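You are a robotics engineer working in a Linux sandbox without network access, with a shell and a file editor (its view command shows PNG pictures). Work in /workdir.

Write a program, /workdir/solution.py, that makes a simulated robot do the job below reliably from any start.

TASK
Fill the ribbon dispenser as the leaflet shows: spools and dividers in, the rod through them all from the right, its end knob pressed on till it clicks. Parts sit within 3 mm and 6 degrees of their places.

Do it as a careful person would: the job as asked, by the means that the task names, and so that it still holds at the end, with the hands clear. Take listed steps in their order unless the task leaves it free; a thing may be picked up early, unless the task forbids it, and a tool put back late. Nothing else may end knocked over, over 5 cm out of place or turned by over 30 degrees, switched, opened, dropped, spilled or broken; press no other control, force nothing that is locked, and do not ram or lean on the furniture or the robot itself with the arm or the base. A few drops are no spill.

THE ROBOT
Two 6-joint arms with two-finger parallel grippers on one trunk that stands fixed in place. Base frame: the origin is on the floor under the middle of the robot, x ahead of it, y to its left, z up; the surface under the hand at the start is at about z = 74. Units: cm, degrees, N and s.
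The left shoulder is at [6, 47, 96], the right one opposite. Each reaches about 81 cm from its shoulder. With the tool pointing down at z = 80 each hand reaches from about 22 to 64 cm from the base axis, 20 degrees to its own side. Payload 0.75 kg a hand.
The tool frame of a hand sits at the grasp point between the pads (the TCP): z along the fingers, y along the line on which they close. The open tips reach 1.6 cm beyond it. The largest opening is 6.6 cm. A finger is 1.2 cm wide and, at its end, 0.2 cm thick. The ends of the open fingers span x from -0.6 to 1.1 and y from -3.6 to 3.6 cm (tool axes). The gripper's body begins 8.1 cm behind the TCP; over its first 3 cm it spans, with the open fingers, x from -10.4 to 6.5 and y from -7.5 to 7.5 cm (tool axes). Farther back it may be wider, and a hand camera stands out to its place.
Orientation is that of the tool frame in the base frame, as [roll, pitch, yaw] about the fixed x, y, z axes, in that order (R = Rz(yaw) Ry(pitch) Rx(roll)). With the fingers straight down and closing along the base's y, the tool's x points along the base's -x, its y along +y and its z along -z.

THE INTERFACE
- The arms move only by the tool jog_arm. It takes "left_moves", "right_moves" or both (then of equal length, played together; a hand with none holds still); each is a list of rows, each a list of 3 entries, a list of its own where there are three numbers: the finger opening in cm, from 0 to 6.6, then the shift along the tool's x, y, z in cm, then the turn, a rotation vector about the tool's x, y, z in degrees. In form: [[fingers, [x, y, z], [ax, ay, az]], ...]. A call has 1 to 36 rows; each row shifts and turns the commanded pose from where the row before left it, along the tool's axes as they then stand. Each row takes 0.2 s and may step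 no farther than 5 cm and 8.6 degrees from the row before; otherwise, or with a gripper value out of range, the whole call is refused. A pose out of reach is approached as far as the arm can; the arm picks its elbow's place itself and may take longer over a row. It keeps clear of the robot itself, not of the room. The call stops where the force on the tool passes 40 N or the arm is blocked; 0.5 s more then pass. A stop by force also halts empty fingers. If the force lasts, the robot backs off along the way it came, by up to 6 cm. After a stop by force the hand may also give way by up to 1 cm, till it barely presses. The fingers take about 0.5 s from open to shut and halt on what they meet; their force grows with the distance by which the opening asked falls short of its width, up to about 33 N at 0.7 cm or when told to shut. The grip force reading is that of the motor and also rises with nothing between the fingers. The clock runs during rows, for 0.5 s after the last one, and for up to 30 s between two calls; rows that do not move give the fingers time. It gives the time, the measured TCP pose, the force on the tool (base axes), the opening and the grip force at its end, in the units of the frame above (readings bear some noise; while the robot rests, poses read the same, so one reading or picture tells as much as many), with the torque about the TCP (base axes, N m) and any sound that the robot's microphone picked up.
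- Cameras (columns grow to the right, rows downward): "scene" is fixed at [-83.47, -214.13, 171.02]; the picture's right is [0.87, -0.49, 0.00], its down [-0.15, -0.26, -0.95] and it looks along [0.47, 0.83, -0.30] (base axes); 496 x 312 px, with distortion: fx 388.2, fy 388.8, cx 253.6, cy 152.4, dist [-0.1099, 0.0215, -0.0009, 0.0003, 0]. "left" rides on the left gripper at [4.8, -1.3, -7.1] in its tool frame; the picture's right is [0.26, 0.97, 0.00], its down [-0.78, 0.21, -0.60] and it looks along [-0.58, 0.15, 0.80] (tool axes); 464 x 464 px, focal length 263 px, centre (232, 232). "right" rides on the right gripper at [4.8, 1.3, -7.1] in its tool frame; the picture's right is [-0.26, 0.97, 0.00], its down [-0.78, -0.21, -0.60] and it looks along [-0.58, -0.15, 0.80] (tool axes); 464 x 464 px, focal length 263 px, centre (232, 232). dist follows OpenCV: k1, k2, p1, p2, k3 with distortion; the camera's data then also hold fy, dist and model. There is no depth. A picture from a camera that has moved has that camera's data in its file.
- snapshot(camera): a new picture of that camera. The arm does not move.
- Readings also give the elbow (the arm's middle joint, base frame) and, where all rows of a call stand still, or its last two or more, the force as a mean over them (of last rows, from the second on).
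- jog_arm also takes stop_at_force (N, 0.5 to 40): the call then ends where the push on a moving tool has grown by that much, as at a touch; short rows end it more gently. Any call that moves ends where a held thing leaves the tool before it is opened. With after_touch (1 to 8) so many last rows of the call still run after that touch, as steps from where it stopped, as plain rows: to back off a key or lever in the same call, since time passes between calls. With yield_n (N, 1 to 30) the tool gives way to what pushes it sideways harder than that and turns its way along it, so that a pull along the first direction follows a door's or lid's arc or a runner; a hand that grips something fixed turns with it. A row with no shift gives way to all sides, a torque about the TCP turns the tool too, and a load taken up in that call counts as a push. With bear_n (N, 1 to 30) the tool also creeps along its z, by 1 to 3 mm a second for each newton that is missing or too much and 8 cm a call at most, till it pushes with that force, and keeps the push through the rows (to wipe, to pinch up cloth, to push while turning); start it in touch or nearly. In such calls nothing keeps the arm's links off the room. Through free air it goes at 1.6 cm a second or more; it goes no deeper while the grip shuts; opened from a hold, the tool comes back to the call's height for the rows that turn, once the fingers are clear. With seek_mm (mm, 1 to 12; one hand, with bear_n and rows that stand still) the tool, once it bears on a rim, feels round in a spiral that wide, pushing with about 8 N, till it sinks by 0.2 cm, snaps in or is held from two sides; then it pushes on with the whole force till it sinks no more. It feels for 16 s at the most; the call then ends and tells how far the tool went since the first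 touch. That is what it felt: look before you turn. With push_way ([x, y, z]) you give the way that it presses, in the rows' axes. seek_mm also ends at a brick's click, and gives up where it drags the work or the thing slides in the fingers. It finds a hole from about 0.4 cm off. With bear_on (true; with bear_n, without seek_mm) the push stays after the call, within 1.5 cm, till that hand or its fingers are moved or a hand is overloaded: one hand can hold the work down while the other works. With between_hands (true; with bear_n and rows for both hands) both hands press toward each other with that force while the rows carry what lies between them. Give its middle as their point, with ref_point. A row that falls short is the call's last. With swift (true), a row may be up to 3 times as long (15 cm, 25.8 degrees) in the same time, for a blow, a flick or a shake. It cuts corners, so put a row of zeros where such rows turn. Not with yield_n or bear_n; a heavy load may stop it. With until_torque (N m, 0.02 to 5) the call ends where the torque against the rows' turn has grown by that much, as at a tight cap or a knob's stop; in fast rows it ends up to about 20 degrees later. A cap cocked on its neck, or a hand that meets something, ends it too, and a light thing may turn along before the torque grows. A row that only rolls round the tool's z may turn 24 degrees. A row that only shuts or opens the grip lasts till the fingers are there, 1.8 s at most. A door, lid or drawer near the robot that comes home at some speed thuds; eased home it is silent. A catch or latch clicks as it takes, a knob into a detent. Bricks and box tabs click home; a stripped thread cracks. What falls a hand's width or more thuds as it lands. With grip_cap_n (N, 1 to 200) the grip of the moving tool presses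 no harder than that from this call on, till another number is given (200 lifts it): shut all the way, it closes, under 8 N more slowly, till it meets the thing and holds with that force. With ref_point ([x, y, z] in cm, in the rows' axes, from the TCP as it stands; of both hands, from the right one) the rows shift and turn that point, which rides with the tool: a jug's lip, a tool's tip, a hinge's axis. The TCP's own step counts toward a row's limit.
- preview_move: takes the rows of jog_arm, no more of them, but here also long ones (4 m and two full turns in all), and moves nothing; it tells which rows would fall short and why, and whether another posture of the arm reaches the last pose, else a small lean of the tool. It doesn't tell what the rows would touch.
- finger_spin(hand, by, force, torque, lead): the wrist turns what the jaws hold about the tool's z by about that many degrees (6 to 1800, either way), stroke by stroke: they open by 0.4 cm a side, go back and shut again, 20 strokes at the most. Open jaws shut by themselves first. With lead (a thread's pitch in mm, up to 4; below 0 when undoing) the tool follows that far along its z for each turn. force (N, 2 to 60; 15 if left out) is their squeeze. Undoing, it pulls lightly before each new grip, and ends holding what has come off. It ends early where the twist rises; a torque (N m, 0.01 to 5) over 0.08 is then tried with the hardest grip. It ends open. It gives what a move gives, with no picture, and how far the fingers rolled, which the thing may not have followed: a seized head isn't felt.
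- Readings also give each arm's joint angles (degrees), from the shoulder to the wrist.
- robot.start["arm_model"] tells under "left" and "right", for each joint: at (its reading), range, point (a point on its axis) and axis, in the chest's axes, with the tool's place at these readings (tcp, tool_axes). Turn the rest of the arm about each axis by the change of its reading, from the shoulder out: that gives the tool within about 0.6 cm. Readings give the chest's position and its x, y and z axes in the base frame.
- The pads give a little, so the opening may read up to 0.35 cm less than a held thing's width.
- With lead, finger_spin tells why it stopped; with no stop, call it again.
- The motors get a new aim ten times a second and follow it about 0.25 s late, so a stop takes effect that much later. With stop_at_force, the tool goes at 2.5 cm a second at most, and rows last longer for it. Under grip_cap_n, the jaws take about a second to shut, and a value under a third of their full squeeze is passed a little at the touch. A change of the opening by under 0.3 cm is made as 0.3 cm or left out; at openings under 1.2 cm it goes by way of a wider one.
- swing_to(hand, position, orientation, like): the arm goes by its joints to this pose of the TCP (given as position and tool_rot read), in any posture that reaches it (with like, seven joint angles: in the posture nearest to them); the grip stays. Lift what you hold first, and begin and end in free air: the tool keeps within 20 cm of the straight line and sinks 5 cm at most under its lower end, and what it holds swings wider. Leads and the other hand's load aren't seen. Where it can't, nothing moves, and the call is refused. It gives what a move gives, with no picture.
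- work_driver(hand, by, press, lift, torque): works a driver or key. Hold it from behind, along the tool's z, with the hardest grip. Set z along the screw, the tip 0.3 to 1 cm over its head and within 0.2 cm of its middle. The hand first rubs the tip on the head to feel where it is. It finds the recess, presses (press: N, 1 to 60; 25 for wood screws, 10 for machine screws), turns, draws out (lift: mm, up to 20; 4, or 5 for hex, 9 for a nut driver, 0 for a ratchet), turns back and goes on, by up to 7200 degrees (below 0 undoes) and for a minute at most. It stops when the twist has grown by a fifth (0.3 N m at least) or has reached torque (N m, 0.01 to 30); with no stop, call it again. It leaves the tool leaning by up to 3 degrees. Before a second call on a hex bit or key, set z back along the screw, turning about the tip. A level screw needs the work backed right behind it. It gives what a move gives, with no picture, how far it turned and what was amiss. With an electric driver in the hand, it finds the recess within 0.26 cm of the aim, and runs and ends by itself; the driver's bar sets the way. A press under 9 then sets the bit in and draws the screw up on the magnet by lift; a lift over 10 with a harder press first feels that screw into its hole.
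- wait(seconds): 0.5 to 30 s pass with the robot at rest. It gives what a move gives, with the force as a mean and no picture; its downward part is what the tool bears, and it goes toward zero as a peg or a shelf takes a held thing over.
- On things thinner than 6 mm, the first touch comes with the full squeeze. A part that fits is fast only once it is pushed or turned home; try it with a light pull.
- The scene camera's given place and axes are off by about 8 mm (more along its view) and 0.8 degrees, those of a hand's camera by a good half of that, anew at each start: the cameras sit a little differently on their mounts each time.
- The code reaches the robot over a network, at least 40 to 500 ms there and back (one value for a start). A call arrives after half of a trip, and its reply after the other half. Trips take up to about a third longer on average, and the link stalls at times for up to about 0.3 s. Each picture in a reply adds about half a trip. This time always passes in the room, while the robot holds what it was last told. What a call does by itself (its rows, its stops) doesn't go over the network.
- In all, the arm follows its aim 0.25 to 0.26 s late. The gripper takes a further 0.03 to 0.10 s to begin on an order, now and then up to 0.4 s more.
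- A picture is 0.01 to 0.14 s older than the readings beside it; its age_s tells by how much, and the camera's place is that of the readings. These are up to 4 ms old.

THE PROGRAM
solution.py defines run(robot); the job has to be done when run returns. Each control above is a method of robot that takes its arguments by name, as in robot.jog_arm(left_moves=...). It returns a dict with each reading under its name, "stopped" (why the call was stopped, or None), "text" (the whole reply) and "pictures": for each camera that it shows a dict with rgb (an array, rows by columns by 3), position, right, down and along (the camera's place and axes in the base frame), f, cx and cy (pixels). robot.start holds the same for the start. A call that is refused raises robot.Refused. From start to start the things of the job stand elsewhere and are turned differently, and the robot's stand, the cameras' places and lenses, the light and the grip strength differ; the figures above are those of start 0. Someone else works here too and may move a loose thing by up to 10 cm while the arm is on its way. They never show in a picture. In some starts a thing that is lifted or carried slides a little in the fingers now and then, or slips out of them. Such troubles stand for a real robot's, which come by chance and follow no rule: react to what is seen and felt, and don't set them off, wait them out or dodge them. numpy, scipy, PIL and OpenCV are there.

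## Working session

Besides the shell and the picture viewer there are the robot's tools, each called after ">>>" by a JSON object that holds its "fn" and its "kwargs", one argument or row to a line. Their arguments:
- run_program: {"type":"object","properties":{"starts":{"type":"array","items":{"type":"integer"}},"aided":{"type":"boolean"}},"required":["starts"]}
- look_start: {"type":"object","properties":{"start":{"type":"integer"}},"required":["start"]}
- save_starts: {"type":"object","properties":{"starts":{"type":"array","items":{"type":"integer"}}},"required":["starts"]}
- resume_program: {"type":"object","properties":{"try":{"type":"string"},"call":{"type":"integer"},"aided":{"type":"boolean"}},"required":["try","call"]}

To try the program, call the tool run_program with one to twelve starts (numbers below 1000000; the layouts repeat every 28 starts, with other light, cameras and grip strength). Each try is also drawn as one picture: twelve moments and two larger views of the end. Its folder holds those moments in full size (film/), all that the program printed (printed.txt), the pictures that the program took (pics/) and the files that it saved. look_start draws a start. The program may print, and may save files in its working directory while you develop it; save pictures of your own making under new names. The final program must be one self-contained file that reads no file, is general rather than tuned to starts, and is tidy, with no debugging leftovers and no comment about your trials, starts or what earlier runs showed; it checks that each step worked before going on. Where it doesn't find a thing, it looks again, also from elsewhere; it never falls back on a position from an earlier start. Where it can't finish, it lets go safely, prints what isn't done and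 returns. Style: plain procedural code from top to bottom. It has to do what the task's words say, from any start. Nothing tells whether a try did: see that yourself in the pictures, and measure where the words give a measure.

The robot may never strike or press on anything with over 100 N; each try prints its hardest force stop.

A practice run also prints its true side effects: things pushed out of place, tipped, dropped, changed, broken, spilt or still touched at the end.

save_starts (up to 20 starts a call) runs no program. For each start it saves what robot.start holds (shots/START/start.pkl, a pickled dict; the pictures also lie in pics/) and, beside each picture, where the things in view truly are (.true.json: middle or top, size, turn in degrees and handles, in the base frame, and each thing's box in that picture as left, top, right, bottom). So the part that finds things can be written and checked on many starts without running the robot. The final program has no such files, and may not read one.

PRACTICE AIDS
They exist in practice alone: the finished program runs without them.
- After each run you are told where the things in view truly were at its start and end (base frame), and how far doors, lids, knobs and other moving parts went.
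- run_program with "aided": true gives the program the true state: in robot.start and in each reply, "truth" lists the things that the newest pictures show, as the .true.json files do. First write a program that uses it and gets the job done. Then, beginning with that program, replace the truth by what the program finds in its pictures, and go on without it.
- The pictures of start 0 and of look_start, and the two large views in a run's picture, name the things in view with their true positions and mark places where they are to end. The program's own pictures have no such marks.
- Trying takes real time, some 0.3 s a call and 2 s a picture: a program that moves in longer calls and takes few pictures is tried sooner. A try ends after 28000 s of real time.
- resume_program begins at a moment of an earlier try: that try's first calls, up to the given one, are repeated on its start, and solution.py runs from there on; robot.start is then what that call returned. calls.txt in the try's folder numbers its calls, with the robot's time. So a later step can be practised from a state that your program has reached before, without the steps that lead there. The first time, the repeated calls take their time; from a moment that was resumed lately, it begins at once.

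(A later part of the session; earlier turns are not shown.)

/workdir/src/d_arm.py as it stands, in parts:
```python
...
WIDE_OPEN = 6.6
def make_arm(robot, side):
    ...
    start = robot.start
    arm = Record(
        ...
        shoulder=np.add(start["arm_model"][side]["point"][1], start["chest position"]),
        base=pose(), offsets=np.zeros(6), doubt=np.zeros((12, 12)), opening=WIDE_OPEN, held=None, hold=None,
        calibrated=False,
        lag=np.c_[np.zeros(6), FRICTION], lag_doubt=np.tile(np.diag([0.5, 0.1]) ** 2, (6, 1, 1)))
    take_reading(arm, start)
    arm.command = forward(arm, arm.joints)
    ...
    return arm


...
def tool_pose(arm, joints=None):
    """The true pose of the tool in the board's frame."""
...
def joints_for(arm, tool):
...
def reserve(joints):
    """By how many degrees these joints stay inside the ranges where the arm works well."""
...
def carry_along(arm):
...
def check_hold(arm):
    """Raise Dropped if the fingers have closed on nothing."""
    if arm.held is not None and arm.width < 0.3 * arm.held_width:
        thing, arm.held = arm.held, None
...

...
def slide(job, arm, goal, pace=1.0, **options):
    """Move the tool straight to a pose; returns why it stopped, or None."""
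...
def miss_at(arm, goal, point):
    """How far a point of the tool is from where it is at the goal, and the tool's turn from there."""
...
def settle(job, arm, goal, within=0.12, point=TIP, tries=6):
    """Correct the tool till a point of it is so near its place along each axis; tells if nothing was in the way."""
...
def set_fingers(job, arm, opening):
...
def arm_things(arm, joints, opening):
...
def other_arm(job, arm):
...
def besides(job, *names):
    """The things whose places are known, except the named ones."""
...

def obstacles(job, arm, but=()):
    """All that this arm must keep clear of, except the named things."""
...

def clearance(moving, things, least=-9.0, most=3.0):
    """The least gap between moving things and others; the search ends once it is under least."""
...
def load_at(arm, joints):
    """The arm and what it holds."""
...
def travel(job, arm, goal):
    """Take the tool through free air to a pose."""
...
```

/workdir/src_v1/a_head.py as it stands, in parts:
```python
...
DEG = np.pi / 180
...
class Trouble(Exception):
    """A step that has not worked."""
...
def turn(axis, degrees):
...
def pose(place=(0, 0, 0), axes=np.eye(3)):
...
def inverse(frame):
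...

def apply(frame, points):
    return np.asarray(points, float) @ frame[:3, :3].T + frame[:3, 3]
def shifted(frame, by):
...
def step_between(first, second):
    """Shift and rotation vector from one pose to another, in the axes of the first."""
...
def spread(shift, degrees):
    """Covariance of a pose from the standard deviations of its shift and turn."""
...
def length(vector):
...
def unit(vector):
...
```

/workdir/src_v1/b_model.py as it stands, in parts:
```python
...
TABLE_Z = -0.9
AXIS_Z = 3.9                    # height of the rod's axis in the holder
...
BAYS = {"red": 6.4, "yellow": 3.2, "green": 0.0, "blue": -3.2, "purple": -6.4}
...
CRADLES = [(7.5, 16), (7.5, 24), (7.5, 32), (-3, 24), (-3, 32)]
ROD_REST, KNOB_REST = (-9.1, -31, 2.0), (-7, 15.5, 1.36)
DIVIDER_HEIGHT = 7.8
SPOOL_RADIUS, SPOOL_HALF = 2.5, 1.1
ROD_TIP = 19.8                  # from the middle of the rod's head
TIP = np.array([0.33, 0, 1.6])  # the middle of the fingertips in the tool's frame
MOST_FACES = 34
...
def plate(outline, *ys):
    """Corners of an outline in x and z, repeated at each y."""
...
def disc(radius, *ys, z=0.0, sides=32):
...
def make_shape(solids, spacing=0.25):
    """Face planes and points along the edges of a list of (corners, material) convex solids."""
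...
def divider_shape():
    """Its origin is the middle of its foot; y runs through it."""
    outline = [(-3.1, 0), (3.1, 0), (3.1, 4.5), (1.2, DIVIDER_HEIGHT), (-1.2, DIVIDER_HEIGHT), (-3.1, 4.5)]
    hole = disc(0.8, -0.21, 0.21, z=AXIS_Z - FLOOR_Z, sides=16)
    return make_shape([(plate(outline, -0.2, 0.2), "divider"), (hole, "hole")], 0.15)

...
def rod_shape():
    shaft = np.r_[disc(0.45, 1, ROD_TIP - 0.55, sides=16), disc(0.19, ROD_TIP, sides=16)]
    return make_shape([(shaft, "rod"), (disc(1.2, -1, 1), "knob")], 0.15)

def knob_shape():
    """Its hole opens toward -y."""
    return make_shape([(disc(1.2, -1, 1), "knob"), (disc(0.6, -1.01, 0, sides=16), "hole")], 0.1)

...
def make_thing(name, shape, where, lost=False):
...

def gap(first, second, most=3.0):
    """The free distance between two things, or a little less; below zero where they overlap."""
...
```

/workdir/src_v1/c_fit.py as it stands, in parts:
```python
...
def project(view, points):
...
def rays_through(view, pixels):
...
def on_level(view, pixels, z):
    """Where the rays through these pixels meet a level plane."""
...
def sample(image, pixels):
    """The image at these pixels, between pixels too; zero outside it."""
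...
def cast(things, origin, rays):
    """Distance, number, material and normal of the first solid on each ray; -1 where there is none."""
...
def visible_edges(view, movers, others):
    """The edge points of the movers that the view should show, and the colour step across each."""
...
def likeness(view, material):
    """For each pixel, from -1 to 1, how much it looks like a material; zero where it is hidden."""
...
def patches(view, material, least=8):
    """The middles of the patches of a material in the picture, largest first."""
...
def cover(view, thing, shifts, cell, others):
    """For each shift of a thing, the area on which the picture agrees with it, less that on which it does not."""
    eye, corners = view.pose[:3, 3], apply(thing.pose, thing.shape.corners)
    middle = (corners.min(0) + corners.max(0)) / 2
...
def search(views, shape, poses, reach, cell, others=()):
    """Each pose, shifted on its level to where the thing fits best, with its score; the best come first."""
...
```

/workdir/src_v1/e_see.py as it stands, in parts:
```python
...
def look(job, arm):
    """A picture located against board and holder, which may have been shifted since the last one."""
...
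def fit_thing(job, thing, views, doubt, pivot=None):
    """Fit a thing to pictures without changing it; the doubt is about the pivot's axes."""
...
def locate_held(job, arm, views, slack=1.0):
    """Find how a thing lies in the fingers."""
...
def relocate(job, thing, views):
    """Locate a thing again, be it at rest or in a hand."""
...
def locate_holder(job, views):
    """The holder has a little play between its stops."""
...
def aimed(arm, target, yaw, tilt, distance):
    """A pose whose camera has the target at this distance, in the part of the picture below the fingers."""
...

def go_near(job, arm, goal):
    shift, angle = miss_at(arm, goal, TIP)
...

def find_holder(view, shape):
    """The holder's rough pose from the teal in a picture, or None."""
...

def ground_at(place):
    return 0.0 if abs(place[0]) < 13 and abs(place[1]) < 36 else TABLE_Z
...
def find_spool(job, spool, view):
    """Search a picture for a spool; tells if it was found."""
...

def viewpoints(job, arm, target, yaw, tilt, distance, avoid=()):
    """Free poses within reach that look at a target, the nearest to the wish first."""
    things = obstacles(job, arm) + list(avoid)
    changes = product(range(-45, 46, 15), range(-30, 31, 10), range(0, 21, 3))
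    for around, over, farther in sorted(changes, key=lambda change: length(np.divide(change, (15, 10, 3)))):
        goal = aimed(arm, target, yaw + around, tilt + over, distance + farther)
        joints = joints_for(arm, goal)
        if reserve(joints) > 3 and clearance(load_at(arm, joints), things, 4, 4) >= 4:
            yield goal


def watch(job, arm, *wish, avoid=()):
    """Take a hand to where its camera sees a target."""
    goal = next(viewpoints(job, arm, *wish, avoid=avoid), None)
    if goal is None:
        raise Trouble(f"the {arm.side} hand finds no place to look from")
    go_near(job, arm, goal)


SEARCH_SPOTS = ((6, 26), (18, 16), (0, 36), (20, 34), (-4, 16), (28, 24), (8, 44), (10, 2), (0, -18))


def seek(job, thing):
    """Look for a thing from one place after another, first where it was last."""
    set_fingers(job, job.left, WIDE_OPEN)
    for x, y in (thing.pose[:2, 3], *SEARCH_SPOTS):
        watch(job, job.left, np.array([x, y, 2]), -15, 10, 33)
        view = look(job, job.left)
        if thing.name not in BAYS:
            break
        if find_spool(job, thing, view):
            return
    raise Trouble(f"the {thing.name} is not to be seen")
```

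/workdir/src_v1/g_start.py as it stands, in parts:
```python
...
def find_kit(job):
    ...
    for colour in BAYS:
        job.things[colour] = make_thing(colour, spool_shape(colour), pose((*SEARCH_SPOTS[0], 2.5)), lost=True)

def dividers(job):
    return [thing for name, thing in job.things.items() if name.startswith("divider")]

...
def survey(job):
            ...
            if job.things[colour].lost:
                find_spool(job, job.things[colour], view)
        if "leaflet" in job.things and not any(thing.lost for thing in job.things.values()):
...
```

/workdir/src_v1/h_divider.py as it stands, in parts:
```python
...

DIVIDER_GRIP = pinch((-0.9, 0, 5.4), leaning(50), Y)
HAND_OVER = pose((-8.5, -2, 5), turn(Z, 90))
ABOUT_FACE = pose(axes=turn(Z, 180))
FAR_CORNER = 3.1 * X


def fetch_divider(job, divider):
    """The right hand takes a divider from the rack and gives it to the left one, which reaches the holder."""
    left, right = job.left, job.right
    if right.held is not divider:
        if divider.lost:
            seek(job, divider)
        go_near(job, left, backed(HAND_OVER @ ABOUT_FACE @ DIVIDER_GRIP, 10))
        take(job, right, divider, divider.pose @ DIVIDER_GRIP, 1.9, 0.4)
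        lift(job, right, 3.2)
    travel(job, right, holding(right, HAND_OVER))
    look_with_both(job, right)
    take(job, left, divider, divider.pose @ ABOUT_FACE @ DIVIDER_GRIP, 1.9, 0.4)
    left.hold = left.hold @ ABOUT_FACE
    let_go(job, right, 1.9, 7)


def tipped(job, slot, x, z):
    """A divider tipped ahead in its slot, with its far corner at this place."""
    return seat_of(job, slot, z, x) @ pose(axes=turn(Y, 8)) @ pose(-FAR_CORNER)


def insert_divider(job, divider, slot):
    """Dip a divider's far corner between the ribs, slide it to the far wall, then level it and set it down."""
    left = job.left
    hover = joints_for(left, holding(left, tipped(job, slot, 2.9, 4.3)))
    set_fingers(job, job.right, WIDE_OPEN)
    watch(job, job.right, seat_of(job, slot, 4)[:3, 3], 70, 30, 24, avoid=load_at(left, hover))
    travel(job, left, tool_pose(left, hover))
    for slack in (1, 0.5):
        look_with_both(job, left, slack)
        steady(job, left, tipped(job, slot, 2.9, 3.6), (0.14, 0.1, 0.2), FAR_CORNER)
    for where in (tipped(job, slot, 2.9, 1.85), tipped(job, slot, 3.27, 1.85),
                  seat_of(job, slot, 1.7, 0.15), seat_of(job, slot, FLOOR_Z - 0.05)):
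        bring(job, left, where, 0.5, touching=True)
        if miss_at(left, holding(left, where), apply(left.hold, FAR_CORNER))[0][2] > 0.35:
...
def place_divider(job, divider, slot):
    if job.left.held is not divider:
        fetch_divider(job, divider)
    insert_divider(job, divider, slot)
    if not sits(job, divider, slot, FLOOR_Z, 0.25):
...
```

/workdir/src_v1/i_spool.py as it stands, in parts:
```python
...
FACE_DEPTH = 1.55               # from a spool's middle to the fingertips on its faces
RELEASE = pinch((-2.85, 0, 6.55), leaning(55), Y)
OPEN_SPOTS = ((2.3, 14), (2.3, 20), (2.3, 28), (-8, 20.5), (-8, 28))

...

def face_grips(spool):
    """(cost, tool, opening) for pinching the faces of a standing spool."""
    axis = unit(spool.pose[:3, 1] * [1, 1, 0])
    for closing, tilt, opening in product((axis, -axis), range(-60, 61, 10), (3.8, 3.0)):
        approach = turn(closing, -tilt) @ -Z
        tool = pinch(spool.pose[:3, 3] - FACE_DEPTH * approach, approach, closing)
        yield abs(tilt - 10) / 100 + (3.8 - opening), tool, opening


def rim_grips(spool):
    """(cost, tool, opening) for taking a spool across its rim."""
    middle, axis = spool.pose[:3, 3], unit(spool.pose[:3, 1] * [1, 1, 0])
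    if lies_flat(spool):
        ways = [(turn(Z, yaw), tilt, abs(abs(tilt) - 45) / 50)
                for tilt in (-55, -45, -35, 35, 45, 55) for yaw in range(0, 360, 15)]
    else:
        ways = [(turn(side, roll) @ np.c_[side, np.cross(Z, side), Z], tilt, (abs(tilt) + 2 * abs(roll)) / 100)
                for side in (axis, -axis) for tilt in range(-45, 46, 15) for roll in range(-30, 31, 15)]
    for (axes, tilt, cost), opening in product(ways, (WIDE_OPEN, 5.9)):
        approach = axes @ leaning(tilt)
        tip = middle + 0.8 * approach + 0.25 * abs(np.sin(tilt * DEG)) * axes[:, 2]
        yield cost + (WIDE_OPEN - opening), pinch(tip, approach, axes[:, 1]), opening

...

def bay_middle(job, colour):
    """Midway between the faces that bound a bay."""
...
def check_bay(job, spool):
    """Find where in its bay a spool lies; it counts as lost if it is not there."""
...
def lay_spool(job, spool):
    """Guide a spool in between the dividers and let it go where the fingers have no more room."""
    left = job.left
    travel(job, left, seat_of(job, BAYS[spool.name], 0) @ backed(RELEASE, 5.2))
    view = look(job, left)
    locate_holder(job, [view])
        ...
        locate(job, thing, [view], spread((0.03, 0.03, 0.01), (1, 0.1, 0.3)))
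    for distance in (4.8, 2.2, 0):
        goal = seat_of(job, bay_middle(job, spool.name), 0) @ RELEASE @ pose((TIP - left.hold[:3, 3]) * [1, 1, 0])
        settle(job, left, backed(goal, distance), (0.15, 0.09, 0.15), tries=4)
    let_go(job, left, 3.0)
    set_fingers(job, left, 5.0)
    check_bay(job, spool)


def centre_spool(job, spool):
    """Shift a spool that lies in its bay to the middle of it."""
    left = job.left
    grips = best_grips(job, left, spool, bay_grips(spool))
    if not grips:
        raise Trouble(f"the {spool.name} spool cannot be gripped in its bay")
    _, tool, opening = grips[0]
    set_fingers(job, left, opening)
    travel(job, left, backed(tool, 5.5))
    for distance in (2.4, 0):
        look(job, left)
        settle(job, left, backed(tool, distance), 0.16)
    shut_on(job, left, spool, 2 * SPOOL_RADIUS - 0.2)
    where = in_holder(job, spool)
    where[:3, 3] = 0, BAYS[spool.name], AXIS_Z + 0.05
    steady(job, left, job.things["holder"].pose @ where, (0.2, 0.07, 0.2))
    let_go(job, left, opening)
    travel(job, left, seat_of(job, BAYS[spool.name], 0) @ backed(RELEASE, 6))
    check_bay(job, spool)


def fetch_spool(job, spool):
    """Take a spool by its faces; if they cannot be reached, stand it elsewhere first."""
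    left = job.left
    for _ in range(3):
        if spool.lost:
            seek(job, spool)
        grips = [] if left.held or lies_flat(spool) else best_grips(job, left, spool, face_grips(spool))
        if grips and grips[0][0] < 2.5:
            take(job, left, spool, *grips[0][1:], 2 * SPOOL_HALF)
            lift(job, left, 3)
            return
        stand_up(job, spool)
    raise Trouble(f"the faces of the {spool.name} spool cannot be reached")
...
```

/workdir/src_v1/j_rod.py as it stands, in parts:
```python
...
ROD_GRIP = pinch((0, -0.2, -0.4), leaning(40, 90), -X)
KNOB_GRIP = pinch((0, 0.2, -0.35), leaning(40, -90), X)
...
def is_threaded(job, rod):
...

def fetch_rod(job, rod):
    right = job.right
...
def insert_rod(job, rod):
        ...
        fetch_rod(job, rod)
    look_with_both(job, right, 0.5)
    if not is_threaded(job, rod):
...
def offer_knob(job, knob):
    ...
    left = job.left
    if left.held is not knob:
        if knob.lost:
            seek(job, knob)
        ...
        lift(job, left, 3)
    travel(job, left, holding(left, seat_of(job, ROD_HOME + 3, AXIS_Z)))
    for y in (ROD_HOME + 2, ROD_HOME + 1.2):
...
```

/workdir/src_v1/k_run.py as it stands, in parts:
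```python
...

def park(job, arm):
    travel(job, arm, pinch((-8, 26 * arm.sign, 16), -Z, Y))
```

```bash
cd /workdir && python3 - <<'E'
def sub(p,a,b,new):
    s=open(p).read();i=s.index(a);j=s.index(b,i) if b else len(s);open(p,'w').write(s[:i]+new+s[j:])
def rep(p,a,b):
    s=open(p).read();assert s.count(a)==1,(p,a,s.count(a));open(p,'w').write(s.replace(a,b))

# ---- model
p='src/b_model.py'
rep(p,'DIVIDER_HEIGHT = 7.8\n','DIVIDER_OUTLINE = np.array([(-3.1, 0), (3.1, 0), (3.1, 4.5), (1.2, 7.8), (-1.2, 7.8), (-3.1, 4.5)])\nDIVIDER_MIDDLE = 3.6 * Z\n')
rep(p,'SPOOL_RADIUS, SPOOL_HALF = 2.5, 1.1\n','SPOOL_RADIUS, SPOOL_HALF = 2.5, 1.1\nKNOB_RADIUS, KNOB_HALF = 1.2, 1.0   # of the rod\'s head too\n')
rep(p,'''    outline = [(-3.1, 0), (3.1, 0), (3.1, 4.5), (1.2, DIVIDER_HEIGHT), (-1.2, DIVIDER_HEIGHT), (-3.1, 4.5)]
''','')
rep(p,'plate(outline, -0.2, 0.2)','plate(DIVIDER_OUTLINE, -0.2, 0.2)')
rep(p,'(disc(1.2, -1, 1), "knob")], 0.15)','(disc(KNOB_RADIUS, -KNOB_HALF, KNOB_HALF), "knob")], 0.15)')
rep(p,'''    return make_shape([(disc(1.2, -1, 1), "knob"), (disc(0.6, -1.01, 0, sides=16), "hole")], 0.1)''',
'''    hole = disc(0.6, -KNOB_HALF - 0.01, 0, sides=16)
    return make_shape([(disc(KNOB_RADIUS, -KNOB_HALF, KNOB_HALF), "knob"), (hole, "hole")], 0.1)''')
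rep(p,'''def gap(first''','''def is_divider(thing):
    return thing.name.startswith("divider")


def size_of(thing):
    """Radius and half the length of a round thing."""
    return (SPOOL_RADIUS, SPOOL_HALF) if thing.name in BAYS else (KNOB_RADIUS, KNOB_HALF)


def corners_of(thing):
    return apply(thing.pose, thing.shape.corners)


def gap(first''')
rep('src/a_head.py','''def apply(frame''','''def about_face(frame):
    """The same place, turned half round its own z."""
    return frame * [-1, -1, 1, 1]


def apply(frame''')
rep('src/c_fit.py','apply(thing.pose, thing.shape.corners)','corners_of(thing)')

# ---- arm
p='src/d_arm.py'
rep(p,'''opening=WIDE_OPEN, held=None, hold=None,
        calibrated=False,
''','''calibrated=False,
        opening=WIDE_OPEN, held=None, hold=None, grip=None,
''')
rep(p,'0.3 * arm.held_width','0.3 * arm.grip.width')
sub(p,'def obstacles(','def clearance(','''def obstacles(job, arm, but=(), arms_give_way=False):
    """All that this arm must keep clear of, except the named things and, if so told, an idle other arm."""
    other = other_arm(job, arm)
    things = [thing for thing in besides(job, *but) if thing is not arm.held] + job.room
    return things + ([] if arms_give_way and not other.held else arm_things(other, other.joints, other.width))


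''')
s=open(p).read()
s+='''

def park(job, arm):
    go_near(job, arm, pinch((-8, 30 * arm.sign, 16), -Z, Y))


def go_near(job, arm, goal):
    shift, angle = miss_at(arm, goal, TIP)
    if length(shift) > 1.5 or angle > 5:
        travel(job, arm, goal)


def is_in_way(job, arm, *goals):
    """Whether the other arm stands where this one is to go."""
    other = other_arm(job, arm)
    moving = [part for goal in goals for part in load_at(arm, joints_for(arm, goal))]
    return clearance(moving, load_at(other, other.joints), 2.5) < 2.5


def make_room(job, arm, *goals):
    if not other_arm(job, arm).held and is_in_way(job, arm, *goals):
        park(job, other_arm(job, arm))
'''
open(p,'w').write(s)

# ---- see
p='src/e_see.py'
sub(p,'def go_near(','def find_holder(','')
sub(p,'def ground_at(',None,'''def viewpoints(job, arm, target, yaw, tilt, distance, avoid=()):
    """Free poses within reach that look at a target, the nearest to the wish first."""
    things = obstacles(job, arm) + list(avoid)
    changes = product(range(-45, 46, 15), range(-30, 31, 10), range(0, 21, 3))
    for around, over, farther in sorted(changes, key=lambda change: length(np.divide(change, (15, 10, 3)))):
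        goal = aimed(arm, target, yaw + around, tilt + over, distance + farther)
        joints = joints_for(arm, goal)
        if reserve(joints) > 3 and clearance(load_at(arm, joints), things, 4, 4) >= 4:
            yield goal


def watch(job, arm, *wish, avoid=()):
    """Open an empty hand and take it to where its camera sees a target; tells if there is such a place."""
    if arm.opening != WIDE_OPEN:
        set_fingers(job, arm, WIDE_OPEN)
    goal = next(viewpoints(job, arm, *wish, avoid=avoid), None)
    if goal is not None:
        go_near(job, arm, goal)
    return goal is not None


# ---------------------------------------------------------------- finding loose things

SEARCH_SPOTS = ((-4, 0), (6, 24), (0, -20), (16, 8), (20, 30), (-4, 38), (-16, 16), (-16, -16), (18, -18),
                (32, 24), (12, 46), (0, -40))


def ground_at(place):
    return 0.0 if abs(place[0]) < 13 and abs(place[1]) < 36 else TABLE_Z


def resting_poses(thing, view, pixel, tilts):
    """Ways in which a round thing could rest at this pixel, with its axis so many degrees from level."""
    radius, half = size_of(thing)
    poses = [pose((0, y, AXIS_Z)) for y in BAYS.values()
             if thing.name in BAYS and length(on_level(view, [pixel], 5)[0] - (0, y, 5)) < 3.5]
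    for tilt in tilts:
        height = radius * np.cos(tilt * DEG) + half * abs(np.sin(tilt * DEG))
        middle = on_level(view, [pixel], height)[0]
        step = 3 if thing.name == "rod" else 360 if tilt == 90 else 30 if tilt else 15
        for ground in {ground_at(middle + 0.8 * radius * way) for way in (X, -X, Y, -Y)}:
            place = on_level(view, [pixel], ground + height)[0]
            poses += [pose(place, turn(Z, yaw) @ turn(X, tilt)) for yaw in range(0, 360 if tilt else 180, step)]
    return poses


def round_guesses(thing, view, others, tilts):
    """Likely poses of a spool, the knob or the rod, from the patches of its colour."""
    radius = size_of(thing)[0]
    pixels = patches(view, thing.name if thing.name in BAYS else "knob")[:12]
    spots = on_level(view, pixels, radius)
    behind = cast(others, view.pose[:3, 3], rays_through(view, pixels))[0] - length(spots - view.pose[:3, 3])
    for pixel in pixels[(behind > -1.6 * radius) & (np.abs(spots[:, :2]) < 58).all(1)][:3]:
        found = search([view], thing.shape, resting_poses(thing, view, pixel, tilts), radius, radius / 8, others)
        yield from (where for score, where in found[:3] if score > 0.15 * radius ** 2)


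def new_edges(view, others):
    """The strength of edges that no known thing explains: a picture for each of eight directions across them."""
    known, soft = visible_edges(view, others, []), cv2.GaussianBlur(view.features, (0, 0), 0.8)
    slopes = np.stack(np.gradient(soft, axis=(1, 0)), -1)
    pictures = []
    for angle in np.arange(8) * np.pi / 8:
        across, along = np.array([[np.cos(angle), np.sin(angle)], [-np.sin(angle), np.cos(angle)]])
        strength = np.maximum(length(slopes @ across) - 1.5 * length(slopes @ along) - 0.004, 0)
        strength = np.float32(strength / (strength + 0.015))
        for pixel in known.pixels[np.abs(known.across @ across) > 0.85]:
            cv2.circle(strength, pixel.round().astype(int).tolist(), 3, 0, -1)
        pictures.append((cv2.GaussianBlur(cv2.dilate(strength, np.ones((3, 3))), (0, 0), 1.3) - 0.3) * view.free)
    return pictures


def divider_guesses(divider, view, others, spot):
    """Likely poses of a divider that stands, leans or lies near a spot, from its outline and its wood."""
    corners = plate(DIVIDER_OUTLINE, 0) - DIVIDER_MIDDLE
    sides = list(zip(corners, np.roll(corners, 1, axis=0), (6, 8, 6, 5, 3, 5)))
    runs = np.array([(end - start) / count for start, end, count in sides for _ in range(count)])
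    rim = np.array([start + (end - start) * (k + 0.5) / count for start, end, count in sides for k in range(count)])
    span = np.arange(-12, 12.1, 0.5)
    places = np.array(list(product(span, span, [0]))) + spot * [1, 1, 0]
    edges, wood = new_edges(view, others), np.minimum(likeness(view, "divider"), 0)
    found = []
    tips = [(90, 0), *product((77, 60, 42, 22, 0), (0, 90, 180, 270))]
    for (lean, spin), yaw in product(tips, range(0, 360, 10)):
        axes = turn(Z, yaw) @ turn(X, lean) @ turn(Y, spin)
        points = rim @ axes.T
        middles = places + (0.2 - points[:, 2].min()) * Z
        steps = np.diff(project(view, middles.mean(0) + [points, points + runs @ axes.T])[0], axis=0)[0]
        ways = np.round(np.arctan2(steps[:, 0], -steps[:, 1]) * 8 / np.pi).astype(int) % 8
        pixels = project(view, points[:, None] + middles)[0].clip(-9, 9999)
        score = sum(length(steps[ways == way]) @ sample(edges[way], pixels[ways == way]) for way in set(ways))
        score += length(steps[::3]) @ sample(wood, 0.7 * pixels[::3] + 0.3 * pixels.mean(0)) * 2
        found.append((score.max(), pose(middles[score.argmax()] - axes @ DIVIDER_MIDDLE, axes)))
    guesses = []
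    for score, where in sorted(found, key=lambda hit: -hit[0])[:80]:
        outline = apply(where, plate(DIVIDER_OUTLINE, 0))
        if all(length(outline[:, None] - other).min(1).max() > 1.3 for _, other in guesses):
            guesses.append((where, outline))
    return [where for where, _ in guesses[:6]]


def best_guess(job, thing, views, guesses, doubt):
    """Fit each guess to the pictures and take the best if it is good; tells if one was."""
    things = [make_thing(thing.name, thing.shape, where) for where in guesses]
    fits = [fit_thing(job, guess, views, doubt, pose(centre_of(guess))) for guess in things]
    best = max(fits, key=lambda fit: fit.merit, default=None)
    if best is None or best.share < 0.45 or best.support < 15 * len(views):
        return False
    thing.pose, thing.lost = best.pose, False
    return True


def centre_of(thing):
    """The point about which a thing's guesses are uncertain."""
    return apply(thing.pose, DIVIDER_MIDDLE * is_divider(thing))


def face_hole(knob, views):
    """Turn the knob's frame so that its hole is at the end where the pictures show a dark middle."""
    darker = 0
    for view, end in product(views, (KNOB_HALF, -KNOB_HALF)):
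        facing = unit(view.pose[:3, 3] - apply(knob.pose, end * Y)) @ knob.pose[:3, 1] * np.sign(end)
        ring, middle = (np.median(sample(view.features, project(view, apply(knob.pose, disc(radius, end)))[0])[:, 0])
                        for radius in (0.9, 0.2))
        darker += end * max(facing - 0.2, 0) * np.clip(ring - middle - 0.12, -0.12, 0.12)
    if darker > 0:
        knob.pose = about_face(knob.pose)


def find(job, thing, views, spot=None):
    """Search pictures of one spot for a thing; tells if it was found."""
    others = besides(job, thing.name)
    if is_divider(thing):
        guesses = [where for view in views for where in divider_guesses(thing, view, others, spot)]
        return best_guess(job, thing, views, guesses, spread((0.4, 0.4, 0.6), 7))
    for tilts in ((-2,), (4, 9)) if thing.name == "rod" else ((0, 90), (30, 60)):
        guesses = [where for view in views for where in round_guesses(thing, view, others, tilts)]
        doubt = spread((0.35, 0.35, 0.25), 2 if thing.name == "rod" else 7 if 30 in tilts else (2, 2, 7))
        if best_guess(job, thing, views, guesses, doubt):
            if thing.name == "knob":
                face_hole(thing, views)
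            return True
    return False


def look_round(job, arm, spot, distance):
    """Two pictures of a spot from different sides."""
    views = []
    for yaw, tilt in ((-5, 8), (-55, 30)):
        if watch(job, arm, spot, yaw * arm.sign, tilt, distance):
            views.append(look(job, arm))
    return views


def seek(job, thing):
    """Look for a thing at one spot after another, first where it was last; then look at it closely."""
    last = centre_of(thing)[:2]
    for x, y in (last, *sorted(SEARCH_SPOTS, key=lambda spot: length(spot - last))):
        arm, other = (job.left, job.right) if y > -12 and not job.left.held or job.right.held else (job.right, job.left)
        if not other.held:
            park(job, other)
        spot = np.array([x, y, 1.5])
        if find(job, thing, look_round(job, arm, spot, 31), spot):
            spot = centre_of(thing)
            views = look_round(job, arm, spot, 22)
            thing.lost = not (best_guess(job, thing, views, [thing.pose], spread(0.3, 3)) or find(job, thing, views, spot))
            if not thing.lost:
                return
    raise Trouble(f"the {thing.name} is not to be seen")
''')
rep('src/g_start.py','find_spool(job, job.things[colour], view)','find(job, job.things[colour], [view])')
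rep('src/g_start.py','return [thing for name, thing in job.things.items() if name.startswith("divider")]','return [thing for thing in job.things.values() if is_divider(thing)]')
rep('src/g_start.py','pose((*SEARCH_SPOTS[0], 2.5))','pose((*CRADLES[1], 2.5))')
E
cat > src/f_hand.py <<'E'
# ---------------------------------------------------------------- handling things

OPEN_SPOTS = ((2.3, 14), (2.3, 20), (2.3, 28), (-8, 20.5), (-8, 28), (-8.5, 4), (-8.5, -4), (0, -14))


def leaning(tilt, yaw=0):
    """The direction that points so many degrees ahead of straight down."""
    return turn(Z, yaw) @ turn(Y, -tilt) @ -Z


def pinch(tip, approach, closing):
    """The tool's pose with its fingertips at a place."""
    axes = np.c_[np.cross(closing, approach), closing, approach]
    return pose(tip - axes @ TIP, axes)


def backed(tool, distance):
    return tool @ pose(-distance * Z)


def holding(arm, where):
    """The tool's pose that has its load at this pose."""
    return where @ inverse(arm.hold)


def hand_with(job, thing):
    return next((arm for arm in job.arms.values() if arm.held is thing), None)


def is_ready(arm, thing):
    """Whether this hand holds the thing so that it can be put in."""
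    return arm.held is thing and arm.grip.final


def must(stopped, what):
    if stopped:
        raise Trouble(f"{what} was stopped: {stopped}")


def make_grip(tool, width, opening, cost=0.0, final=False):
    """A way to take a thing. With a final one it can be put in; with others it has to be gripped anew."""
    return Record(tool=tool, width=width, opening=opening, cost=cost, final=final)


def awkwardness(arm, grip, things):
    """How awkward it is to come in straight to this grip; infinite where that cannot be done."""
    if grip.tool[2, 2] > -0.3:
        return np.inf
    stations = [joints_for(arm, backed(grip.tool, distance)) for distance in (0.2, 2, 5.5)]
    spare = min(map(reserve, stations + [joints_for(arm, shifted(grip.tool, 4 * Z))]))
    if spare < 0:
        return np.inf
    total = 4 / (spare + 3) + np.abs(stations[0] - arm.joints).max() / 400
    for joints in stations:
        room = clearance(arm_things(arm, joints, grip.opening), things, 0.1, 1.3)
        if room < 0.1:
            return np.inf
        total += 0.25 / room
    return total


def best_grips(job, arms, thing, grips, count=1):
    """The best of the grips that one of these arms can make, each with its arm and its whole cost."""
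    rated = []
    things = {arm.side: obstacles(job, arm, [thing.name], arms_give_way=True) for arm in arms}
    for grip, arm in product(sorted(grips, key=lambda grip: grip.cost), arms):
        if len(rated) == count and grip.cost + 0.7 > rated[-1].cost:
            break
        cost = grip.cost + awkwardness(arm, grip, things[arm.side])
        if cost < np.inf:
            rated.append(Record(**{**vars(grip), "arm": arm, "cost": cost}))
            rated = sorted(rated, key=lambda grip: grip.cost)[:count]
    return rated


def idle_arms(job):
    return [arm for arm in job.arms.values() if not arm.held]


def come_in(job, arm, goal, distance, within):
    """Bring the tool to so far behind a pose; where something is in the way, go back."""
    if not settle(job, arm, backed(goal, distance), within, tries=4):
        slide(job, arm, backed(goal, 5.5), touching=True)
        raise Trouble(f"something is in the way of the {arm.side} hand")


def shut_on(job, arm, thing, grip):
    """Close on a thing; the fingers centre it and square its nearest axis."""
    set_fingers(job, arm, 0.0)
    if not grip.width - 0.42 < arm.width < grip.width + 0.3:
        set_fingers(job, arm, grip.opening)
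        raise Trouble(f"the {arm.side} hand missed the {thing.name}")
    arm.held, arm.grip, arm.hold = thing, grip, inverse(tool_pose(arm)) @ thing.pose
    axis = arm.hold[:3, 1]
    wanted = np.sign(axis[1]) * Y if abs(axis[1]) > 0.7 else unit(axis * [1, 0, 1])
    square = Rotation.from_rotvec(np.cross(axis, wanted)).as_matrix()
    arm.hold = pose(TIP) @ pose(axes=square) @ pose(-TIP) @ arm.hold
    arm.hold[1, 3] = 0
    carry_along(arm)


def take(job, arm, thing, grip):
    """Approach a grip on a thing by the camera, and close on it."""
    on_thing, play = inverse(thing.pose) @ grip.tool, grip.opening - grip.width
    make_room(job, arm, grip.tool, backed(grip.tool, 5.5))
    set_fingers(job, arm, grip.opening)
    travel(job, arm, backed(grip.tool, 5.5))
    for distance in (2.4, 0) if play > 0.7 else (2.4, 0.9, 0.7):
        seen = relocate(job, thing, [look(job, arm)])
        moved = step_between(grip.tool, thing.pose @ on_thing)
        if not seen or length(moved[:3]) > 1.2 or length(moved[3:]) > 12 * DEG:
            thing.lost = not seen and not hand_with(job, thing)
            must(slide(job, arm, backed(grip.tool, 5.5)), "the retreat")
            raise Trouble(f"the {thing.name} is not where it was")
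        come_in(job, arm, thing.pose @ on_thing, distance, min(0.16, play / 5) + 0.05 * int(distance))
    if play <= 0.7:
        slide(job, arm, backed(thing.pose @ on_thing, -0.1), 0.3, touching=True)
    shut_on(job, arm, thing, grip)


def lift(job, arm, height):
    """Lift the load straight, or back toward the hand where something leans over it."""
    tool, things = tool_pose(arm), [thing for thing in obstacles(job, arm) if thing.name not in ("board", "holder")]
    goals = [shifted(tool, height * (Z - back * unit(tool[:3, 2] * [1, 1, 0]))) for back in (0, 0.5, 1)]
    goal = max(goals, key=lambda goal: clearance(load_at(arm, joints_for(arm, goal)), things, most=0.25))
    must(slide(job, arm, goal), "the lift")


def let_go(job, arm, opening=None, back=5.0):
    """Open the fingers and draw them back."""
    arm.held = None
    set_fingers(job, arm, opening or arm.grip.opening)
    must(slide(job, arm, backed(tool_pose(arm), back), 1.5), "the retreat")


def bring(job, arm, where, pace=1.0, **options):
    """Move the load straight to a pose; returns why it stopped, or None."""
    return slide(job, arm, holding(arm, where), pace, **options)


def steady(job, arm, where, within, point=(0, 0, 0), tries=6):
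    """Correct till a point of the load is so near its place; tells if nothing was in the way."""
    return settle(job, arm, holding(arm, where), within, apply(arm.hold, point), tries)


def seat_of(job, y, z, x=0.0):
    return job.things["holder"].pose @ pose((x, y, z))


def in_holder(job, thing):
    return inverse(job.things["holder"].pose) @ thing.pose


def sits(job, thing, y, z, within):
    """Whether a thing is so near this place in the holder along each axis, and square to it."""
    where = in_holder(job, thing)
    near = (np.abs(where[:3, 3] - (0, y, z)) < within).all()
    return not thing.lost and near and abs(where[1, 1]) > np.cos(4.5 * DEG)


def look_with_both(job, arm, slack=1.0):
    """Locate the holder and an arm's load with both cameras."""
    views = [look(job, other_arm(job, arm)), look(job, arm)]
    locate_holder(job, views)
    if not (locate_held(job, arm, views, slack) or locate_held(job, arm, views, 3)):
        set_fingers(job, arm, arm.opening)
        raise Trouble(f"the {arm.held.name} is not to be seen in the fingers")


# ---------------------------------------------------------------- getting a good grip on round things

def rim_grips(thing):
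    """Grips across the rim, from all sides."""
    radius, middle, axis = size_of(thing)[0], thing.pose[:3, 3], thing.pose[:3, 1]
    across = unit(np.cross(axis, Z + 0.01 * X))
    for spin, tilt, side in product(range(0, 360, 15), (35, 45, 55, 70, 90, 110, 125, 135, 145), (1, -1)):
        closing = turn(axis, spin) @ across
        approach = turn(closing, side * tilt) @ axis
        if approach[2] < -0.55 and abs(closing[2]) < 0.55:
            tool = pinch(middle + 0.8 * approach + 0.25 * length(approach[:2]) * Z, approach, closing)
            cost = 1.2 * abs(closing[2]) + 2 * (approach[2] + 1) ** 2 + abs(tilt - 90) / 100 + 0.3 * (abs(tilt - 90) > 45)
            yield from (make_grip(tool, 2 * radius, 2 * radius + play, cost + 1.5 - play) for play in (1.5, 0.9))


def upright_hold(hold):
    """The same hold on a rim, the thing's frame spun so that x runs across the fingers and z toward the hand."""
    axis = hold[:3, 1]
    across = unit(Y - axis * axis[1])
    across *= -np.sign(np.cross(across, axis)[2])
    return pose(hold[:3, 3], np.c_[across, axis, np.cross(across, axis)])


def good_places(thing):
    """(cost, place, yaw) of the ways to leave a round thing where it is easy to take."""
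    if thing.name == "rod":
        return [(abs(yaw) / 30, (x, -32, KNOB_RADIUS), yaw) for x in (-3, 0, 3) for yaw in (0, 30, -30)]
    if thing.name == "knob":
        places, detour = [(0, KNOB_REST, 0)], 3
    else:
        places, detour = [(0, (x, y, 2.68), yaw) for x, y in CRADLES for yaw in (0, 180)], 0.6
    height = size_of(thing)[0]
    return places + [(detour, (x, y, height), yaw) for x, y in OPEN_SPOTS for yaw in range(0, 360, 30)]


def best_place(job, arm, thing, grip, hold):
    """The best tool pose, as a list of one grip or none, for setting down a thing that is held by its rim."""
    others, grips = besides(job, thing.name, "board"), []
    for cost, place, yaw in good_places(thing):
        where = pose(place + 0.02 * Z, turn(Z, yaw))
        room = clearance([make_thing("", thing.shape, where)], others, 1.2)
        if room > 1.2:
            grips.append(make_grip(where @ inverse(hold), grip.width, grip.opening, cost + 3 / room))
    return best_grips(job, [arm], thing, grips)


def take_by_rim(job, thing):
    """Take a thing with a grip that lets it be set down in a good place."""
    plans = []
    for grip in best_grips(job, idle_arms(job), thing, rim_grips(thing), 12):
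        places = best_place(job, grip.arm, thing, grip, upright_hold(inverse(grip.tool) @ thing.pose))
        plans += [(grip.cost + place.cost, grip) for place in places]
    if not plans:
        raise Trouble(f"the {thing.name} cannot be gripped where it is")
    grip = min(plans, key=lambda plan: plan[0])[1]
    take(job, grip.arm, thing, grip)
    lift(job, grip.arm, 3)


def rearrange(job, thing):
    """Move a round thing to a good place, with its axis level."""
    if not hand_with(job, thing):
        take_by_rim(job, thing)
    arm = hand_with(job, thing)
    locate_held(job, arm, [look(job, arm)])
    arm.hold = upright_hold(arm.hold)
    places = best_place(job, arm, thing, arm.grip, arm.hold)
    if not places:
        raise Trouble(f"there is no place to set the {thing.name} down")
    where = places[0].tool @ arm.hold
    make_room(job, arm, places[0].tool, shifted(places[0].tool, 3.5 * Z))
    travel(job, arm, holding(arm, shifted(where, 3.5 * Z)))
    locate_held(job, arm, [look(job, arm)])
    steady(job, arm, shifted(where, 0.8 * Z), 0.2)
    steady(job, arm, where, (0.2, 0.2, 0.12), tries=3)
    let_go(job, arm)
    thing.lost = not relocate(job, thing, [look(job, arm)])


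def fetch(job, arm, thing, final_grips):
    """Take a round thing with one of its final grips; where none can be made, rearrange it first."""
    for _ in range(4):
        if thing.lost:
            seek(job, thing)
        grips = [] if hand_with(job, thing) else best_grips(job, [arm], thing, final_grips(thing))
        if grips and grips[0].cost < 4:
            return take(job, arm, thing, grips[0])
        rearrange(job, thing)
    raise Trouble(f"the {thing.name} cannot be brought into a good grip")
E
python3 - <<'E'
def sub(p,a,b,new):
    s=open(p).read();i=s.index(a);j=s.index(b,i) if b else len(s);open(p,'w').write(s[:i]+new+s[j:])
def rep(p,a,b):
    s=open(p).read();assert s.count(a)==1,(p,a,s.count(a));open(p,'w').write(s.replace(a,b))
p='/workdir/src/h_divider.py'
sub(p,'DIVIDER_GRIP =','def tipped(','''DIVIDER_GRIP = pinch((-0.9, 0, 5.4), leaning(50), Y)
FAR_CORNER = 3.1 * X
MEETING_SPOTS = ((-8.5, -2, 5.9), (-8.5, -2, 8.5), (-8, -9, 8.5), (-8.5, -2, 12), (-6, -10, 12))


def top_grips(where):
    """The final grips on a divider at this pose: on its faces, over either of its slanted edges."""
    return [make_grip(backed(side @ DIVIDER_GRIP, short), 0.4, 1.9, 2 * short, final=True)
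            for short in (0, 0.4) for side in (where, about_face(where))]


def spare_grips(where):
    """For a fallen divider: its faces anywhere round its outline, or its two long edges."""
    for angle, depth, side in product(range(0, 360, 20), (1.3, 0.8), (Y, -Y)):
        approach = leaning(angle)
        outline = plate(DIVIDER_OUTLINE, 0) - DIVIDER_MIDDLE
        outward = unit(np.cross(outline - np.roll(outline, 1, axis=0), Y))
        reach = min((out @ corner) / -(out @ approach) for out, corner in zip(outward, outline) if out @ approach < -0.1)
        tip = DIVIDER_MIDDLE - (reach - depth) * approach
        yield make_grip(where @ pinch(tip, approach, side), 0.4, 1.9, 2.8 - depth)
    for face, tilt, high, side in product((Y, -Y), range(-45, 46, 15), (3.2, 1.6), (X, -X)):
        approach = turn(X, tilt) @ face
        tip = high * Z + (0.18 - 0.5 * abs(approach[2])) * face
        yield make_grip(where @ pinch(tip, approach, side), 6.2, WIDE_OPEN, 3.6 - high / 2 + abs(tilt) / 60)


def take_divider(job, arm, divider, grip):
    """After a final grip the divider's frame is that in which the hand comes from -x."""
    take(job, arm, divider, grip)
    if grip.final and arm.hold[2, 0] < 0:
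        arm.hold = about_face(arm.hold)
        carry_along(arm)


def meeting(job, giver, taker):
    """A pose in the air for a held divider, and the grip with which the other hand can take it there."""
    things = besides(job, giver.held.name) + job.room
    choices = product(range(-90, 241, 30), range(-90, 91, 30), range(-180, 151, 30), range(len(MEETING_SPOTS)))
    for yaw, lean, spin, spot in sorted(choices, key=lambda c: np.abs(np.subtract(c, (90, 0, 0, 0))) @ (1, 2, 2, 100)):
        axes = turn(Z, yaw) @ turn(X, lean) @ turn(Y, spin)
        where = pose(MEETING_SPOTS[spot] - axes @ DIVIDER_MIDDLE, axes)
        giving = holding(giver, where)
        if giving[2, 2] > -0.3 or min(reserve(joints_for(giver, backed(giving, back))) for back in (0, 7)) < 6:
            continue
        load = load_at(giver, joints_for(giver, giving))
        for grip in top_grips(where):
            stations = [joints_for(taker, backed(grip.tool, distance)) for distance in (0, 3, 10)]
            if grip.tool[2, 2] > -0.2 or min(map(reserve, stations)) < 6:
                continue
            hands = [part for joints in stations for part in arm_things(taker, joints, grip.opening)]
            if clearance(hands, load[:2], 0.6) >= 0.6 and clearance(hands + load, things, 1.5) >= 1.5:
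                return where, grip
    raise Trouble(f"the {giver.held.name} cannot be handed over")


def hand_over(job, giver):
    divider, taker = giver.held, other_arm(job, giver)
    where, grip = meeting(job, giver, taker)
    waiting = backed(grip.tool, 10)
    if not is_in_way(job, taker, waiting):
        go_near(job, taker, waiting)
    make_room(job, giver, holding(giver, where))
    go_near(job, giver, holding(giver, where))
    go_near(job, taker, waiting)
    look_with_both(job, giver, 1 if giver.grip.final else 2)
    grip.tool = divider.pose @ inverse(where) @ grip.tool
    take_divider(job, taker, divider, grip)
    let_go(job, giver, back=7)


def fetch_divider(job, divider):
    """Only the left hand reaches the slots; it gets the divider from the right one unless it can take it itself."""
    if not hand_with(job, divider):
        if divider.lost:
            seek(job, divider)
        grips = best_grips(job, idle_arms(job), divider, [*top_grips(divider.pose), *spare_grips(divider.pose)])
        if not grips:
            raise Trouble(f"the {divider.name} cannot be gripped where it is")
        take_divider(job, grips[0].arm, divider, grips[0])
        lift(job, grips[0].arm, 2.6)
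    while not is_ready(job.left, divider):
        hand_over(job, hand_with(job, divider))


''')
rep(p,'''    set_fingers(job, job.right, WIDE_OPEN)
''','')
rep(p,'''    if job.left.held is not divider:
        fetch_divider(job, divider)
''','''    fetch_divider(job, divider)
''')

p='/workdir/src/i_spool.py'
sub(p,'OPEN_SPOTS =','def bay_middle(','''

def face_grips(spool):
    """The final grips on a spool. One that comes askew turns the spool as it closes."""
    axis = spool.pose[:3, 1]
    for side, tilt, askew, opening in product((1, -1), range(-60, 61, 10), (0, 18, -18), (3.8, 3.0)):
        closing = turn(Z, askew) @ axis * side
        approach = turn(closing, -tilt) @ unit(closing * closing[2] - Z)
        tool = pinch(spool.pose[:3, 3] - FACE_DEPTH * approach, approach, closing)
        if abs(axis[2]) < 0.75 and (opening > 3 or not askew):
            yield make_grip(tool, 2 * SPOOL_HALF, opening, abs(tilt - 10) / 100 + 3.8 - opening + abs(askew) / 20, True)


def bay_grips(spool):
    """Grips on the top of a spool's rim between two dividers."""
    for roll, tilt, side, opening in product((0, 10, 20, 30), range(-15, 16, 5), (1, -1), (WIDE_OPEN, 5.9)):
        across, _, up = (turn(Y, -roll) @ turn(X, tilt)).T
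        tool = pinch(spool.pose[:3, 3] + 0.55 * up, -up, side * across)
        yield make_grip(tool, 2 * SPOOL_RADIUS - 0.2, opening, (roll + abs(tilt)) / 50)


''')
sub(p,'    for distance in (4.8, 2.2, 0):',None,'''    goal = seat_of(job, bay_middle(job, spool.name), 0) @ RELEASE @ pose((TIP - left.hold[:3, 3]) * [1, 1, 0])
    for distance in (4.4, 3.2, 2.1, 0):
        come_in(job, left, goal, distance, (0.2, 0.1, 0.2))
    let_go(job, left, 3.0)
    set_fingers(job, left, 5.0)
    check_bay(job, spool)


def centre_spool(job, spool):
    """Shift a spool that lies in its bay to the middle of it."""
    grips = best_grips(job, idle_arms(job), spool, bay_grips(spool))
    if not grips:
        raise Trouble(f"the {spool.name} spool cannot be gripped in its bay")
    arm, tool = grips[0].arm, grips[0].tool
    make_room(job, arm, tool, backed(tool, 5.5))
    set_fingers(job, arm, grips[0].opening)
    travel(job, arm, backed(tool, 5.5))
    for distance in (2.4, 0):
        look(job, arm)
        come_in(job, arm, tool, distance, 0.16)
    shut_on(job, arm, spool, grips[0])
    where = in_holder(job, spool)
    where[:3, 3] = 0, BAYS[spool.name], AXIS_Z + 0.05
    steady(job, arm, job.things["holder"].pose @ where, (0.2, 0.07, 0.2))
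    let_go(job, arm)
    inspect_bay(job, spool)


def inspect_bay(job, spool):
    viewpoint = seat_of(job, BAYS[spool.name], 0) @ backed(RELEASE, 6)
    make_room(job, job.left, viewpoint)
    travel(job, job.left, viewpoint)
    check_bay(job, spool)


def place_spool(job, spool):
    left, bay = job.left, BAYS[spool.name]
    if spool.lost:
        seek(job, spool)
    if not sits(job, spool, bay, AXIS_Z, 0.6):
        if not is_ready(left, spool):
            fetch(job, left, spool, face_grips)
            lift(job, left, 3)
        lay_spool(job, spool)
    if sits(job, spool, bay, AXIS_Z, 0.6) and abs(in_holder(job, spool)[1, 3] - bay) > 0.2:
        centre_spool(job, spool)
    if not sits(job, spool, bay, AXIS_Z, (0.5, 0.24, 0.4)):
        raise Trouble(f"the {spool.name} spool does not sit in its bay")
''')
rep(p,'''    travel(job, left, seat_of(job, BAYS[spool.name], 0) @ backed(RELEASE, 5.2))
''','''    hover = seat_of(job, BAYS[spool.name], 0) @ backed(RELEASE, 5.2)
    make_room(job, left, hover)
    travel(job, left, hover)
''')

p='/workdir/src/j_rod.py'
sub(p,'def fetch_rod(','    look_with_both(job, right, 0.5)','''def end_grips(thing):
    """The final grip on the knob or on the rod's head."""
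    on_thing = ROD_GRIP if thing.name == "rod" else KNOB_GRIP
    return [make_grip(thing.pose @ on_thing, 2 * KNOB_RADIUS, 3.8, final=True)]


def insert_rod(job, rod):
    """Aim the rod's tip at the hole in the right end, and feed it through; the right hand keeps hold of it."""
    right = job.right
    if not is_ready(right, rod):
        fetch(job, right, rod, end_grips)
        if not is_threaded(job, rod):
            lift(job, right, 2.5)
    watch(job, job.left, np.array([-2, -13, 3]), -45, 35, 26)
''')
sub(p,'    if left.held is not knob:\n        if knob.lost','    travel(job, left, holding(left, seat_of(job, ROD_HOME + 3','''    if not is_ready(left, knob):
        fetch(job, left, knob, end_grips)
        lift(job, left, 2.5)
''')
sub('/workdir/src/k_run.py','\n\ndef park(',None,'')
E
cd /workdir && sed -i 's/from 0/from 0/' src/k_run.py && python3 build.py && awk 'length>120{print FILENAME": "FNR": "length}' src/*.py
```

```text
1968 lines
src/e_see.py: 330: 123
src/f_hand.py: 181: 122
src/h_divider.py: 20: 121
```

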